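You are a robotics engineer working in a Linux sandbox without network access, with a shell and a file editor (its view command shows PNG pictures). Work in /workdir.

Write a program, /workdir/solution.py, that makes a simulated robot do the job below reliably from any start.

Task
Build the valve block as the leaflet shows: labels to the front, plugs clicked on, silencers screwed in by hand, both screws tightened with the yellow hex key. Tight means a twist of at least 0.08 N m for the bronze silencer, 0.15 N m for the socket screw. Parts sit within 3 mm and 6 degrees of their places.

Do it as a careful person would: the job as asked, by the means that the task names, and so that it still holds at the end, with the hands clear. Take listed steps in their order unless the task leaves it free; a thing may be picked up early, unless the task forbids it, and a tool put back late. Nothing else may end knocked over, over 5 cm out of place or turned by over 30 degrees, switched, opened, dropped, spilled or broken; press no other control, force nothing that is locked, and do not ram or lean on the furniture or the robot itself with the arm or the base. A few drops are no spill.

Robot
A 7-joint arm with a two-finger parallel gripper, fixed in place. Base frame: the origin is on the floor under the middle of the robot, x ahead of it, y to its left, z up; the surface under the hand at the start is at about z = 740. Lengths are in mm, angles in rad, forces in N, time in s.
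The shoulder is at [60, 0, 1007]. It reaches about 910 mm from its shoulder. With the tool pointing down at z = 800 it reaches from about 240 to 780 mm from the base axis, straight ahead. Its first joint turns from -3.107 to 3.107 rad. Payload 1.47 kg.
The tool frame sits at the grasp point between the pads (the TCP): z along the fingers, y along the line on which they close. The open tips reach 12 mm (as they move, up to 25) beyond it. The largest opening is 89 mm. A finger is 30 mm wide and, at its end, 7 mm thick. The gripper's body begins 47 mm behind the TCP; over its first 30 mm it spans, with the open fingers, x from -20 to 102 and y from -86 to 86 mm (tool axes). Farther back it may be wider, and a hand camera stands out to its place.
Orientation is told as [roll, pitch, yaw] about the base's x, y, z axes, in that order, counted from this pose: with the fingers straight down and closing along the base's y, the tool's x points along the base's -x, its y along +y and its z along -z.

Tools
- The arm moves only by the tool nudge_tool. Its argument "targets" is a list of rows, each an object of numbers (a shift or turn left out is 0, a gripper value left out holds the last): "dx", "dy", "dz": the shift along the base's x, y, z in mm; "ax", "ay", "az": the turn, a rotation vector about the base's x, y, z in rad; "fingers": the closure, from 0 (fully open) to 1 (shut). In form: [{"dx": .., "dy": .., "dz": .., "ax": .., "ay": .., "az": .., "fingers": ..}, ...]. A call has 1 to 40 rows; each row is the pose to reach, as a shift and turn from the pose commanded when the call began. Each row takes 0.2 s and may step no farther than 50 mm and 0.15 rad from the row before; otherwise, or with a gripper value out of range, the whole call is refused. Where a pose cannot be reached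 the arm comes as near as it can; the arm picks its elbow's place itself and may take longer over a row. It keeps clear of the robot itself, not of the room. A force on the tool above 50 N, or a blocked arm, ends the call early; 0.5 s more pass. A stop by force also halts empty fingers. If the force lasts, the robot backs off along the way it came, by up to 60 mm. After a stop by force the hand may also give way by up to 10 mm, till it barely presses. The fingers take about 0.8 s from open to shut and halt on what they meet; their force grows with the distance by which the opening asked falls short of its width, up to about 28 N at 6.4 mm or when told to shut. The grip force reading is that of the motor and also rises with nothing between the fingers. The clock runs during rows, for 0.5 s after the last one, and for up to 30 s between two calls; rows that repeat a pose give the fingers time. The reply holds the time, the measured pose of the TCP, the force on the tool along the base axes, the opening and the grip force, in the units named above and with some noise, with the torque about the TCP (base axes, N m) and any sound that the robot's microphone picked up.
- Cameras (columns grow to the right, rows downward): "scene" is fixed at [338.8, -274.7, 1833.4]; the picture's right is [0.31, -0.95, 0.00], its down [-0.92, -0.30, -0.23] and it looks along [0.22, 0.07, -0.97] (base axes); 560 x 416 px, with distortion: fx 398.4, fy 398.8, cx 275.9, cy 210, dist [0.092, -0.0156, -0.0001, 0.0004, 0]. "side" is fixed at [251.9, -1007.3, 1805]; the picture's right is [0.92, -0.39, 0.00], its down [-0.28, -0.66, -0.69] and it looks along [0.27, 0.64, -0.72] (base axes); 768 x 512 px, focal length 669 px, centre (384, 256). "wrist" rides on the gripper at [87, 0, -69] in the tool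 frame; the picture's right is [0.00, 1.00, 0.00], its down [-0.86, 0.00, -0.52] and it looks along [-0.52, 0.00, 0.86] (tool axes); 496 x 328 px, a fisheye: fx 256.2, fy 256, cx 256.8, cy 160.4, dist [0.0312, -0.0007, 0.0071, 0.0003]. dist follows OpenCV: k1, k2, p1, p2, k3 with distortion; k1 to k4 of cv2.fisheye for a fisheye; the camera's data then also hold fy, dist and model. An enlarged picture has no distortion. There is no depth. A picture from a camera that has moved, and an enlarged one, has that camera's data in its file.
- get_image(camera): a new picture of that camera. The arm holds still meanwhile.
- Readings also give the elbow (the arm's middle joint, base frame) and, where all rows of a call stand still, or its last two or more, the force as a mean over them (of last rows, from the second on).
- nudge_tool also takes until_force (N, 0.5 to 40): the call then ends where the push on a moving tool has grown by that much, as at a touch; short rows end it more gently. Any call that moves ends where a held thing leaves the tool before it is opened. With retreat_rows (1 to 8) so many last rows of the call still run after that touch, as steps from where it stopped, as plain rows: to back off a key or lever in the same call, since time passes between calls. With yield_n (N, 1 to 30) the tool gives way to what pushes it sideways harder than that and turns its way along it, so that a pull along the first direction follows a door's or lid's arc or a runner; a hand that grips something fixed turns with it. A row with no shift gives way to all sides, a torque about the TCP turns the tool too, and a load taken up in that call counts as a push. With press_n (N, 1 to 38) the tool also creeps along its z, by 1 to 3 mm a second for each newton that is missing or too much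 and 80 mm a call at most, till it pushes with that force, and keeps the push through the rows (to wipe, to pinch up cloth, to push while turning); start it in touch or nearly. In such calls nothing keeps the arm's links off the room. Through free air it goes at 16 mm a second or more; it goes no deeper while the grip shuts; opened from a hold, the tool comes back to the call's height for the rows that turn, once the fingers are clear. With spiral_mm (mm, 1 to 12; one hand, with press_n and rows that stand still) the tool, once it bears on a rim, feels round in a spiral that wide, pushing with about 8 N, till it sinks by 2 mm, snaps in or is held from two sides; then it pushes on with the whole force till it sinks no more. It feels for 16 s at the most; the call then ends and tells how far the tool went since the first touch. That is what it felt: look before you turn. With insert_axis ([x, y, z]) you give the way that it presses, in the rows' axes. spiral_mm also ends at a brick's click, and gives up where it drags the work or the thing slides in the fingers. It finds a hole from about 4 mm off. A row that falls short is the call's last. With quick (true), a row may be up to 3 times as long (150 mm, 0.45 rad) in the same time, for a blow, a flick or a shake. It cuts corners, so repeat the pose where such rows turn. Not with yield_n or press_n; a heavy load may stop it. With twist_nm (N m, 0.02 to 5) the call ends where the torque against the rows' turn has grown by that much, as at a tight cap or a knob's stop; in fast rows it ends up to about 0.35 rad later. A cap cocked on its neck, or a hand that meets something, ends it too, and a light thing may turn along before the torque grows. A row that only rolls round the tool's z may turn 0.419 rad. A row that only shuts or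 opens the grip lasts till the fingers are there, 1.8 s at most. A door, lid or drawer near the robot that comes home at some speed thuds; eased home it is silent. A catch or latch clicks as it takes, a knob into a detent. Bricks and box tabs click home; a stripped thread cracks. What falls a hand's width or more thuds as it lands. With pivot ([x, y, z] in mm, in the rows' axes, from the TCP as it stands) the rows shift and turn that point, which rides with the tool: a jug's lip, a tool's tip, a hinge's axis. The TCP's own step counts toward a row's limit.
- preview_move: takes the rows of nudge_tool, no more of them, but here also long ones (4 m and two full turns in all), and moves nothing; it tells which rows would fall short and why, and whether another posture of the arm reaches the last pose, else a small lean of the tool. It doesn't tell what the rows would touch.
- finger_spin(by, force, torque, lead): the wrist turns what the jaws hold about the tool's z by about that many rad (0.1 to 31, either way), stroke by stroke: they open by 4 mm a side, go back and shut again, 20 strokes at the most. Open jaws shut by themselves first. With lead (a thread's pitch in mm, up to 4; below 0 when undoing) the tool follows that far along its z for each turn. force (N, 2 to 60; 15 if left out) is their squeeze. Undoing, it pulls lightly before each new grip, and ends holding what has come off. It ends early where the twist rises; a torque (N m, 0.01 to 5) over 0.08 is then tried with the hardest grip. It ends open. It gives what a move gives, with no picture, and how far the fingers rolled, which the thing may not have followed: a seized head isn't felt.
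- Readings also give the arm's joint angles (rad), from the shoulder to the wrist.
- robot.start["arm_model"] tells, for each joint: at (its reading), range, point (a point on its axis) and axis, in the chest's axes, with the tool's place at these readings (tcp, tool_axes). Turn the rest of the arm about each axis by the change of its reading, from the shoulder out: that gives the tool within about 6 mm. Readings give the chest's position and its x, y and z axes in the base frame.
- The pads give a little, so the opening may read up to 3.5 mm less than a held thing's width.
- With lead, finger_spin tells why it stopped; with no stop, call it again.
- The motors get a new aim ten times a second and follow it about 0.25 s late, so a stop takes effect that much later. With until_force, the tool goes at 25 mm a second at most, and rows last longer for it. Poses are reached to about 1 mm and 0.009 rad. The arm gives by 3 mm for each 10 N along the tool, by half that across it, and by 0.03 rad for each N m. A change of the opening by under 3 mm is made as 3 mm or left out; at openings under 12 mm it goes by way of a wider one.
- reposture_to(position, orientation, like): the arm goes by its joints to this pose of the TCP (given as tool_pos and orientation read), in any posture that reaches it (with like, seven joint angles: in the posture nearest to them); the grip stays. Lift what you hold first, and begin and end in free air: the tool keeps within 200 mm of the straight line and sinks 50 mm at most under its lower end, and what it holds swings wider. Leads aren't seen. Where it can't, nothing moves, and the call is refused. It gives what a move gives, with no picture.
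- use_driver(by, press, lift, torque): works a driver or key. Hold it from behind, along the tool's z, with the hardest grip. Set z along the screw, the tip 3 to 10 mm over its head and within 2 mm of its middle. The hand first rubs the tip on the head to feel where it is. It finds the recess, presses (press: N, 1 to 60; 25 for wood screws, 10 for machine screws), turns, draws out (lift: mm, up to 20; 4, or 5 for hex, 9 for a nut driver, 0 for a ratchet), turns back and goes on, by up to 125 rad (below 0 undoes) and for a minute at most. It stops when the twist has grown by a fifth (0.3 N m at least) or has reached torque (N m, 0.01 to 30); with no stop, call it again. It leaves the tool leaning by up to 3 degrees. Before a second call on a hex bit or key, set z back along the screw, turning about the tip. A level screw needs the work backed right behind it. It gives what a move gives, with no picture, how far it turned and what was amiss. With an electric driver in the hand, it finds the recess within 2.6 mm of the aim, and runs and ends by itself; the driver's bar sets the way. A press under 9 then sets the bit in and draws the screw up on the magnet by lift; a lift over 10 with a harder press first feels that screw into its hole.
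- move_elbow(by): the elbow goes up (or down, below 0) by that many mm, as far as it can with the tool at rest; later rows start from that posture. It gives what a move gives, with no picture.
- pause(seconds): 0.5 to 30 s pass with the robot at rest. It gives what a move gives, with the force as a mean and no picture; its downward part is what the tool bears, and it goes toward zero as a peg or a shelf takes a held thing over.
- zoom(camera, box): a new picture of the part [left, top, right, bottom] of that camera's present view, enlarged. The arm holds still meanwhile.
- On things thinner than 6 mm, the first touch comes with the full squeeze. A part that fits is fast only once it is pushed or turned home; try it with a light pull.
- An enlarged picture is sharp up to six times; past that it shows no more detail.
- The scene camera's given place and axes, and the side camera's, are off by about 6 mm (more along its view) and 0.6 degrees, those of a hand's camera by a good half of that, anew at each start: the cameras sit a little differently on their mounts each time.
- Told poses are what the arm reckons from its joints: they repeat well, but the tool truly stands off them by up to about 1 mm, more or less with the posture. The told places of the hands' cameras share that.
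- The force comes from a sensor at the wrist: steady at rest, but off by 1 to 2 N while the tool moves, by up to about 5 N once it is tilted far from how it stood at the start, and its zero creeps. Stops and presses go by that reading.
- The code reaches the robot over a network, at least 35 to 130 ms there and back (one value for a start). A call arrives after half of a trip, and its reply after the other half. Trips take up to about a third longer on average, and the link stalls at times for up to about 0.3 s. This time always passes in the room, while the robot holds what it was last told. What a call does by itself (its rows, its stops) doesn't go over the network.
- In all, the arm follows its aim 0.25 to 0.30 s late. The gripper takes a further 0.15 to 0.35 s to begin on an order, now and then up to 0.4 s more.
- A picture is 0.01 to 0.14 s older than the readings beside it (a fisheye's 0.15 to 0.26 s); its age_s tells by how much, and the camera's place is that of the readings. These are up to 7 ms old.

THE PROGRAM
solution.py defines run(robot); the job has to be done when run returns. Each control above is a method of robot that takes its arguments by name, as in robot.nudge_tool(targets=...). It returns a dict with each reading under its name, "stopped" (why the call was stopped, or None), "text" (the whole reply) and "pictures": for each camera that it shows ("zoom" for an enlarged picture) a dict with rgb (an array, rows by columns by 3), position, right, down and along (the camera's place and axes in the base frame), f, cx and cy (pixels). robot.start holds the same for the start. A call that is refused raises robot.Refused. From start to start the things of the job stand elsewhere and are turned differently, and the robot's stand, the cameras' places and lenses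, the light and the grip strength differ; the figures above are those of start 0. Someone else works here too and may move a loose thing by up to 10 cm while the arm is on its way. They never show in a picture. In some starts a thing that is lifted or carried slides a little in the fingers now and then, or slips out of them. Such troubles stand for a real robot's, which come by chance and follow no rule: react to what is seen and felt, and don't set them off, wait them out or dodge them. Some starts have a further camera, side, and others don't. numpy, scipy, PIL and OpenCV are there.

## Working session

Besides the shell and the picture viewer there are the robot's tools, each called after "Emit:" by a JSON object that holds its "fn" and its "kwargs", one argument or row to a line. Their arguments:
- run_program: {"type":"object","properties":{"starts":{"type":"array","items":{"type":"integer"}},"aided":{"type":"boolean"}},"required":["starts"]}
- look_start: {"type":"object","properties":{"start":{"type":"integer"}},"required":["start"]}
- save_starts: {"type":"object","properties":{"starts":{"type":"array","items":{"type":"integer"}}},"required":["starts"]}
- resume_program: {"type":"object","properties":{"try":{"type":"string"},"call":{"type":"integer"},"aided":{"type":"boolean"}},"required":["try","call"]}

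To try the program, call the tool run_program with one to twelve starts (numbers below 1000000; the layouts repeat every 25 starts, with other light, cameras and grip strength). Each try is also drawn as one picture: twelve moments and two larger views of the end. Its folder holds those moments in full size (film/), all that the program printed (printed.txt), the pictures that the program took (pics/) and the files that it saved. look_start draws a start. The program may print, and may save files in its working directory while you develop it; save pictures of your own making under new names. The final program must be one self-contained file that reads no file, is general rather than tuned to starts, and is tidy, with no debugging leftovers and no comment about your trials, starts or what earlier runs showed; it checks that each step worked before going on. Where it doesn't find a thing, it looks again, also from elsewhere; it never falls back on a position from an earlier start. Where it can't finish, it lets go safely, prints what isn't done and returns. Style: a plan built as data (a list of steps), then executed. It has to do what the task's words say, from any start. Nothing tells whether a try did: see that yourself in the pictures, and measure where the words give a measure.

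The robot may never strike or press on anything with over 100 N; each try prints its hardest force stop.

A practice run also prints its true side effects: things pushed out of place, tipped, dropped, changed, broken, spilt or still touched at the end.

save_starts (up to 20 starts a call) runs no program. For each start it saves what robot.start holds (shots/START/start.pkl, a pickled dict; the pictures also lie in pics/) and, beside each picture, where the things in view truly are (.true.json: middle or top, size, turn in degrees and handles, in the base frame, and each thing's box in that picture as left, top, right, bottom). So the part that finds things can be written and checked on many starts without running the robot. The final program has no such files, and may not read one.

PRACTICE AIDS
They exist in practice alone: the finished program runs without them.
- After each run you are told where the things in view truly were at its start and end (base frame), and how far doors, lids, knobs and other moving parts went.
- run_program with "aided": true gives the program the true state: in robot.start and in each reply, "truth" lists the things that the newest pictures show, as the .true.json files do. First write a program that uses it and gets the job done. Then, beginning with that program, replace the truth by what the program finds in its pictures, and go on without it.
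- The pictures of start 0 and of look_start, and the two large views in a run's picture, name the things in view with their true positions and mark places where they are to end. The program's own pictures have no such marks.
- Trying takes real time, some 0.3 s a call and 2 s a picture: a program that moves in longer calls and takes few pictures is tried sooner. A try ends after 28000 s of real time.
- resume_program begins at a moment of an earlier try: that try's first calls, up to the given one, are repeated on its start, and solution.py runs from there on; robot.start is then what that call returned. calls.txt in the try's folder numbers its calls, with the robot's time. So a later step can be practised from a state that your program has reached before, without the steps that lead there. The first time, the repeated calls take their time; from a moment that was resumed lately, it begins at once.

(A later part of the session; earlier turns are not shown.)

View /workdir/view/a.png

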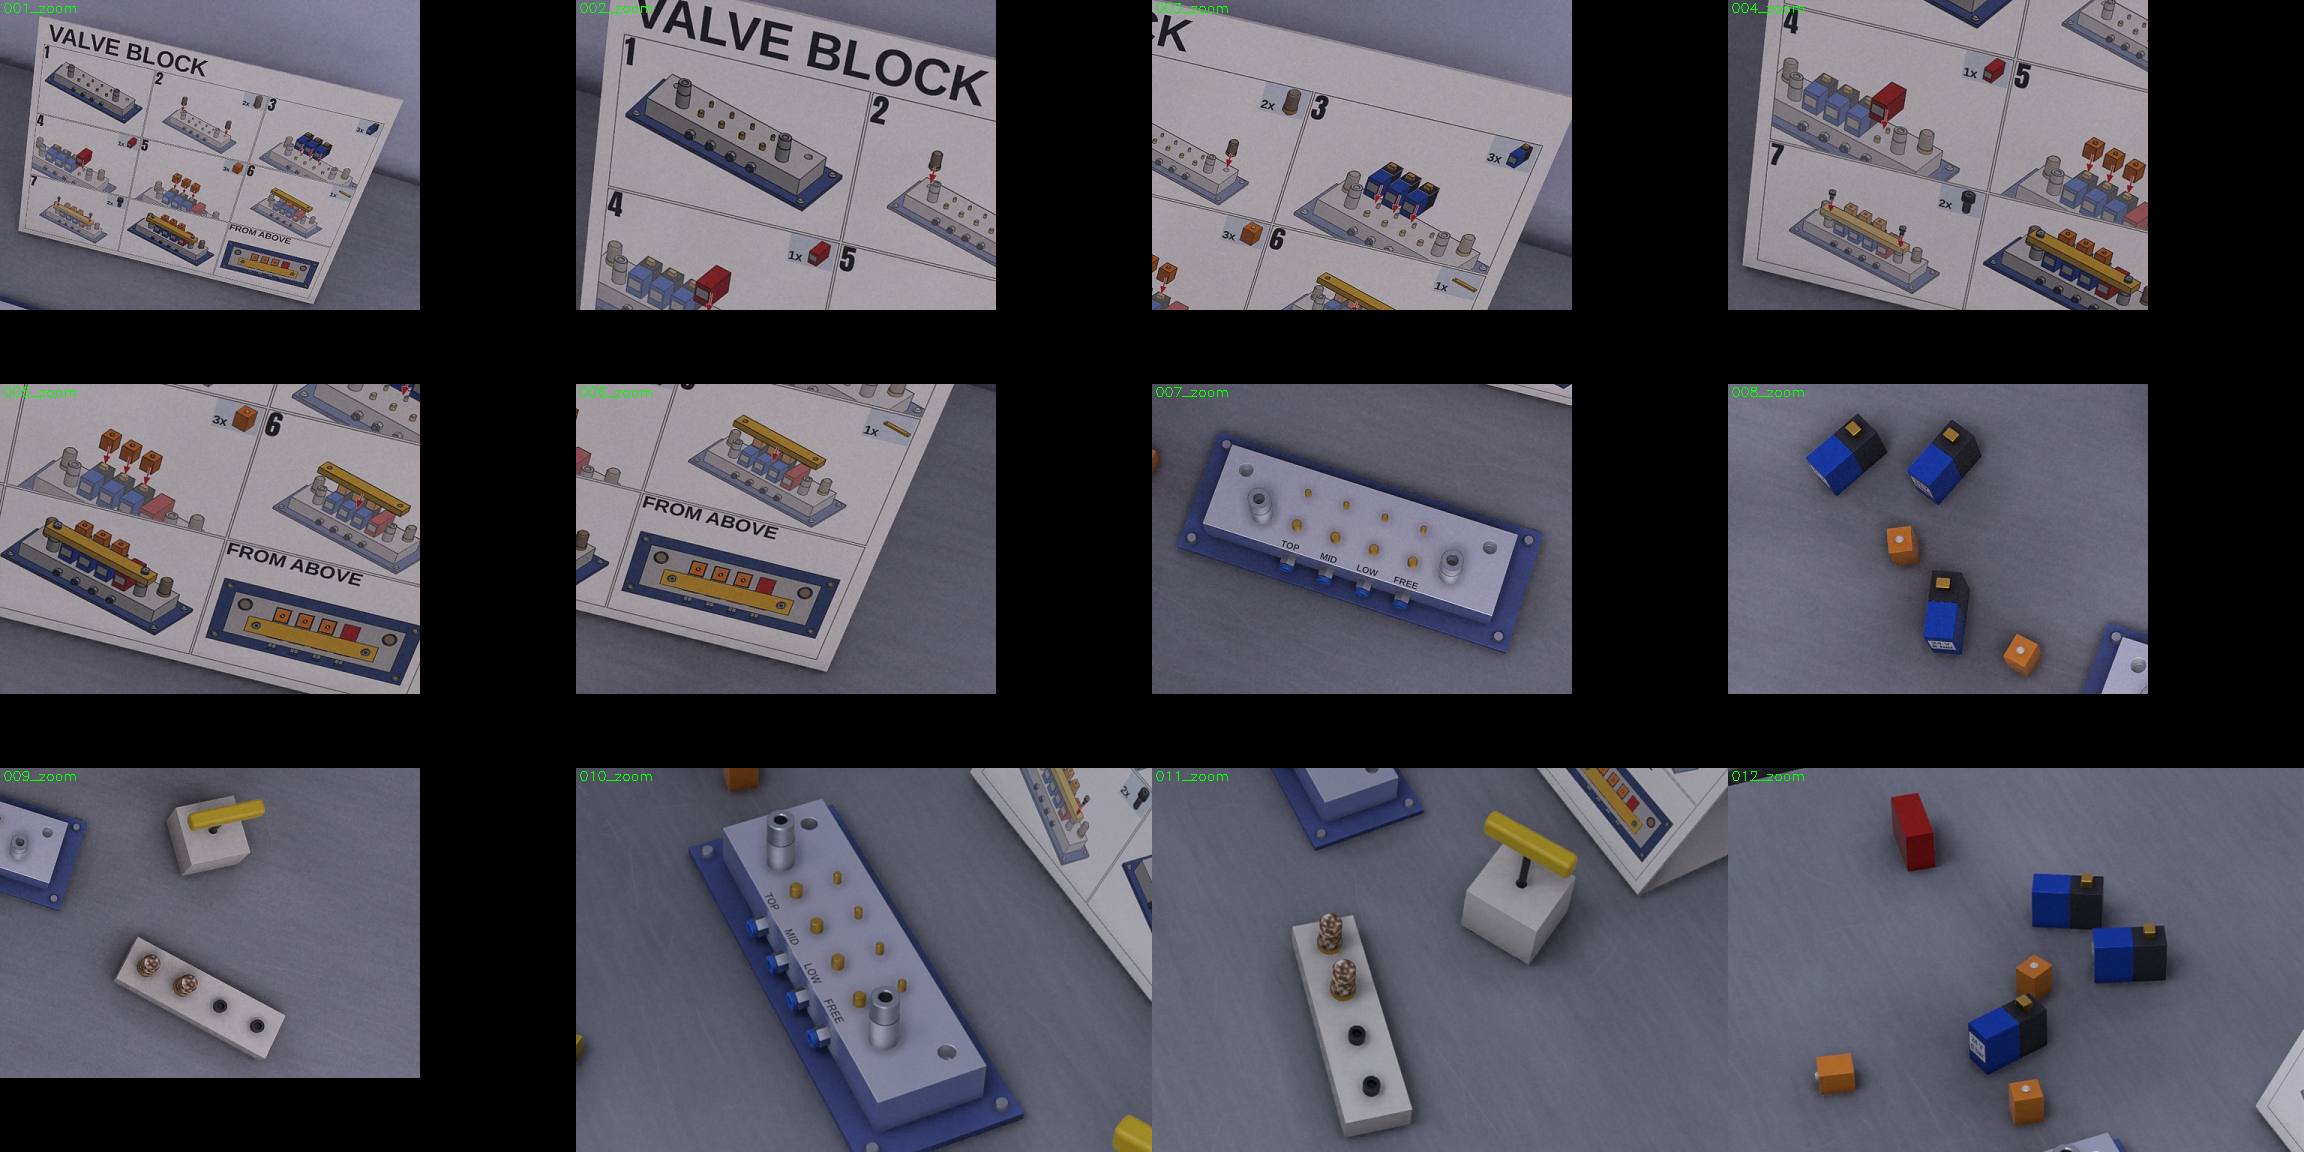

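```bash
cd /workdir && cat runs/018_start0/log.txt | cut -c1-230 | head -60; echo; grep -h "stopped\|touch" runs/012_start0/log.txt | cut -c1-520 | head -12; df -h /workdir | tail -1
```

```text
 t 506.5 p [626.0, -258.8, 941.4] o [0.004, 0.461, -2.674] F [0.0, -0.1, 0.9] M [0.0, 0.01, 0.01] op 16.0 q7 -1.288 stopped in row 6: the force on the tool changed by as much a []
 1.3 1.307 [0.6 0.1 4.8] [ 0.   0.5 -0.2] [-0.07  0.   -0.01] -0.011 509.5  []
touch 1.3 1.305 [ 0.4 -0.6 -0.9] [0.1 0.  0.9] [-0.03 -0.02  0.  ] 0.001 511.3 stopped in row 6: the force on the tool changed by as much as was aske []
seek 1.02 1.02 [ 0.  -0.2 -3.9] [ 0.5 -0.3 -0.6] [-0.07 -0.09 -0.02] -0.016 512.7  []
touch 1.02 1.021 [ 0.3 -0.6 -4.8] [ 0.  -0.3  0.6] [0.01 0.   0.01] 0.011 514.1 stopped in row 4: the force on the tool changed by as much as was aske []
turn 0.52 0.522 [ 0.1 -0.4 -4.8] [-0.5 -0.3  0.1] [-0.09  0.05 -0.01] -0.011 516.9  []
turn 0.02 0.024 [ 0.  -0.5 -5.1] [-2.7 -0.2  0.8] [-0.05  0.26  0.01] 0.008 519.7  []
turn -0.48 -0.479 [ 0.6  0.  -5. ] [-1.2  0.  -1.5] [-0.03  0.11  0.01] 0.013 522.5  []
turn -0.98 -0.979 [ 0.9  0.  -5. ] [-1.5 -0.4 -1.6] [0.   0.1  0.01] 0.018 525.3  []
turn -1.48 -1.484 [ 0.6  0.1 -4.9] [-1.6 -0.5  0.5] [0.   0.15 0.  ] 0.01 528.1  []
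turn -1.98 -1.98 [ 0.8  0.1 -5.3] [-2.  -0.6  0.6] [0.01 0.19 0.  ] 0.01 530.9  []
out -1.98 -1.977 [-0.4  1.5  3.3] [-0.2  0.   0.2] [ 0.05 -0.03  0.  ] 0.001 532.9  []
touch 1.16 1.158 [-0.1 -1.1 -0.3] [-0.1  0.2  0.8] [-0.05 -0.02 -0.01] -0.011 539.7 stopped in row 4: the force on the tool changed by as much as was aske []
seek 0.88 0.877 [ 1.3 -1.9 -0.4] [0.1 0.1 4.6] [0.01 0.01 0.01] 0.01 540.9  []
seek 0.6 0.604 [ 1.7  0.  -1.6] [-0.3  1.6  4.1] [0.19 0.03 0.02] 0.012 542.1  []
seek 0.32 0.325 [ 1.7  0.1 -1.6] [1.4 0.5 2.5] [ 0.05 -0.15 -0.01] -0.009 543.3  []
seek 0.04 0.041 [ 1.5 -0.2 -1.8] [ 0.3 -0.1  3.3] [0.02 0.   0.01] 0.011 544.5  []
touch 0.04 0.04 [ 1.5 -0.3 -1.8] [ 0.5 -0.1  1.9] [ 0.01 -0.04 -0.01] -0.009 545.6 stopped in row 3: the force on the tool changed by as much as was aske []
turn -0.46 -0.457 [ 1.2  1.  -0.7] [ 0.  -0.1  0. ] [ 0.    0.03 -0.01] -0.009 548.5  []
turn -0.96 -0.959 [ 1.4  1.  -0.4] [0.  0.  0.8] [ 0.04  0.04 -0.01] -0.01 551.2  []
turn -1.46 -1.453 [ 0.3  1.7 -0.4] [-0.2 -0.1  0.2] [ 0.05 -0.03  0.01] 0.011 554.5  []
turn -1.96 -1.956 [-0.8  1.  -0.5] [-0.3 -0.2  0.6] [ 0.09 -0.07  0.01] 0.011 557.2  []
out -1.96 -1.957 [-0.1  1.2  4.1] [-0.1 -0.2 -0.1] [ 0.07 -0.02  0.  ] -0.0 559.3  []
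touch 1.18 1.181 [ 0.8 -1.  -0.3] [-0.3  0.1  0.8] [-0.05 -0.02 -0.01] -0.012 566.1 stopped in row 5: the force on the tool changed by as much as was aske []
seek 0.9 0.905 [ 2.1  0.1 -3.8] [ 1.8  1.4 -1. ] [ 0.11 -0.21 -0.01] -0.005 567.4  []
touch 0.9 0.903 [ 2.4 -0.1 -5.2] [0.5 0.6 2. ] [0.02 0.01 0.01] 0.01 568.8 stopped in row 4: the force on the tool changed by as much as was aske []
turn 0.4 0.404 [ 2.  -0.3 -5.3] [-0.1  0.3  0.5] [0.03 0.03 0.01] 0.008 571.6  []
turn -0.1 -0.095 [ 1.5  0.  -5.4] [ 0.5 -1.3 -1.9] [-0.15 -0.03 -0.01] -0.002 574.4  []
turn -0.6 -0.597 [ 1.6  0.1 -5.4] [-0.7 -1.6  0.3] [-0.13  0.12  0.  ] 0.012 577.2  []
turn -1.1 -1.09 [ 1.7  0.1 -5.6] [-0.7 -2.  -1.6] [-0.1   0.1   0.06] 0.07 580.0  []
turn -1.6 -1.233 [ 1.4  0.9 -5.4] [-0.7 -0.5 -0.2] [-0.03  0.05  0.01] 0.015 581.4 stopped in row 4: the torque grew by the amount asked; the commanded p []
tight -1.26 -1.249 [ 1.6  0.5 -5.2] [ 0.2 -2.1  0.5] [-0.14 -0.09  0.08] 0.083 582.4  []
tight -1.28 -1.273 [ 1.5  0.5 -5.2] [ 0.8 -2.7  0.1] [-0.18 -0.04  0.15] 0.151 583.4  []
tight -1.31 -1.297 [ 1.5  0.5 -5.2] [ 0.1 -2.4  0.6] [-0.01 -0.02  0.21] 0.214 584.5  []
tight -1.33 -1.321 [ 1.4  0.3 -5.2] [ 1.  -3.  -0.2] [-0.17 -0.08  0.18] 0.18 585.5  []
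tight -1.36 -1.345 [ 1.3  0.3 -5.2] [ 1.  -2.8 -0.4] [-0.17 -0.05  0.19] 0.189 586.5  []
tight -1.38 -1.376 [ 1.5  0.1 -5.4] [ 0.4 -2.3  1. ] [-0.03 -0.06  0.25] 0.251 587.5  []
tight -1.41 -1.395 [ 1.4 -0.  -5.4] [ 0.4 -3.1  0. ] [-0.14 -0.09  0.25] 0.252 588.5  []
tight -1.43 -1.423 [ 1.3 -0.1 -5.4] [ 0.2 -2.8  0. ] [-0.02 -0.06  0.27] 0.273 589.5  []
tight -1.46 -1.442 [ 1.3  0.  -5.4] [ 0.1 -2.8  0.7] [-0.07 -0.03  0.25] 0.253 590.5  []
tight -1.48 -1.472 [ 1.4 -0.1 -5.4] [-0.6 -2.9  1. ] [-0.05  0.06  0.33] 0.337 591.5  []
tight -1.51 -1.496 [ 1.1  0.  -5.3] [-0.6 -2.9  0.6] [-0.08  0.07  0.28] 0.285 592.5  []
tight -1.53 -1.523 [ 1.1 -0.1 -5.3] [-1.  -2.8  0.8] [0.02 0.02 0.32] 0.327 593.5  []
back -1.47 -1.472 [ 0.8 -0.  -5.4] [-1.4 -1.8  0.7] [-0.12  0.03  0.03] 0.04 594.5  []
out -1.47 -1.471 [-0.3  0.3  4.8] [-0.4 -0.6 -0.1] [ 0.12 -0.04  0.03] 0.033 595.5  []

spiral t 21.0 p [640.2, -130.8, 808.3] o [0.0, -0.011, -1.566] F [-0.4, -0.5, 1.0] M [-0.02, -0.07, -0.01] op 52.0 ff 27.2 q [-0.215, 0.597, -0.005, 1.686, -0.009, 0.857, -1.791] stop stopped in row 2: it sank and bears again, or is held from two sides; the commanded pose is now the measured one
      ['mean force: [-0.73, -0.14, 6.02]', "joints allow a turn about the tool's z of: [5.411, -1.745]", 'the tool went since the first touch: [-2.5, 0.2, -8.0]', 'stopped in row 2: it sank and bears again, or is held from two sides; the commanded pose is now the measured one']
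spiral t 29.6 p [639.1, -131.0, 808.3] o [0.0, -0.004, -1.569] F [-0.8, 0.4, 1.5] M [-0.01, -0.05, 0.01] op 52.0 ff 27.7 q [-0.223, 0.595, 0.002, 1.688, -0.007, 0.857, -1.789] stop stopped in row 2: it sank and bears again, or is held from two sides; the commanded pose is now the measured one
      ['mean force: [-0.36, 0.08, 5.77]', "joints allow a turn about the tool's z of: [5.411, -1.745]", 'the tool went since the first touch: [-1.8, -2.7, -7.9]', 'stopped in row 2: it sank and bears again, or is held from two sides; the commanded pose is now the measured one']
      ['mean force: [0.11, 0.19, 6.75]', "joints allow a turn about the tool's z of: [5.411, -1.745]", 'the tool went since the first touch: [0.9, 0.8, -0.4]']
spiral t 69.6 p [640.5, -131.0, 807.3] o [-0.012, -0.004, -1.574] F [-0.9, 0.2, 0.4] M [-0.01, -0.01, 0.02] op 52.0 ff 28.0 q [-0.244, 0.609, 0.03, 1.665, -0.03, 0.88, -1.77] stop stopped in row 2: it sank and bears again, or is held from two sides; the commanded pose is now the measured one
      ['mean force: [-0.79, 0.79, 7.04]', "joints allow a turn about the tool's z of: [5.411, -1.745]", 'the tool went since the first touch: [0.3, 0.1, -0.4]', 'stopped in row 2: it sank and bears again, or is held from two sides; the commanded pose is now the measured one']
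spiral t 107.3 p [652.9, -133.0, 841.8] o [-0.004, 0.0, 1.564] F [0.2, 0.1, 1.8] M [0.0, -0.03, 0.01] op 20.0 ff 27.8 q [-0.215, 0.586, -0.007, 1.597, 0.007, 0.955, 1.353] stop stopped in row 2: it sank and bears again, or is held from two sides; the commanded pose is now the measured one
      ['mean force: [-1.7, 0.75, 7.69]', "joints allow a turn about the tool's z of: [2.094, -4.887]", 'the tool went since the first touch: [-3.5, -0.2, -6.0]', 'stopped in row 2: it sank and bears again, or is held from two sides; the commanded pose is now the measured one']
spiral t 113.3 p [653.0, -131.5, 841.8] o [0.0, -0.001, 1.573] F [0.1, -0.5, 1.9] M [-0.02, 0.03, 0.0] op 20.0 ff 28.1 q [-0.211, 0.588, -0.01, 1.593, 0.01, 0.96, 1.344] stop stopped in row 2: it sank and bears again, or is held from two sides; the commanded pose is now the measured one
      ['mean force: [-1.19, -0.19, 5.74]', "joints allow a turn about the tool's z of: [2.094, -4.887]", 'the tool went since the first touch: [-2.0, 0.1, -5.7]', 'stopped in row 2: it sank and bears again, or is held from two sides; the commanded pose is now the measured one']
      ['mean force: [-0.65, -0.38, 7.98]', "joints allow a turn about the tool's z of: [2.094, -4.887]", 'the tool went since the first touch: [1.4, 0.9, -0.6]']
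/dev/vda        252G  1.9G   80G   3% /
```

```bash
cd /workdir && grep -ho "stopped in row[^]]*" runs/0*/log.txt runs/0*/printed.txt | sed 's/[0-9.]\+/N/g' | cut -c1-330 | sort | uniq -c | sort -rn | head -12; grep -h "grip\|close" runs/01[1-6]_start0/log.txt | grep -o "^[a-z0-9 ]* t \|op [0-9.]*" | paste - - | head -30
```

```text
      7 stopped in row N: it sank and bears again, or is held from two sides; the commanded pose is now the measured one'
      7 stopped in row N: it sank and bears again, or is held from two sides; the commanded pose is now the measured one
      6 stopped in row N: the force on the tool changed by as much as was aske [
      4 stopped in row N: the force on the tool changed by as much as was asked; the commanded pose now lies on the row's line, as far along as the tool got"
      4 stopped in row N: the force on the tool changed by as much as was asked; the commanded pose now lies on the row's line, as far along as the tool got
      2 stopped in row N: the force on the tool passed its limit at N N (the readings are from after the stop); the commanded pose is now the measured one'
      2 stopped in row N: the force on the tool passed its limit at N N (the readings are from after the stop); the commanded pose is now the measured one
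      1 stopped in row N: the torque grew by the amount asked; the commanded p [
      1 stopped in row N: the force on the tool changed by as much a [
gripped t 	op 52.0
op 	gripped t 
op 20.0	op 
gripped t 	op 52.0
op 	gripped t 
op 20.0	op 
gripped t 	op 26.0
op 	gripped t 
op 13.2	op 
spin t 	op 0.0
op 	gripped t 
op 16.0	op 
```

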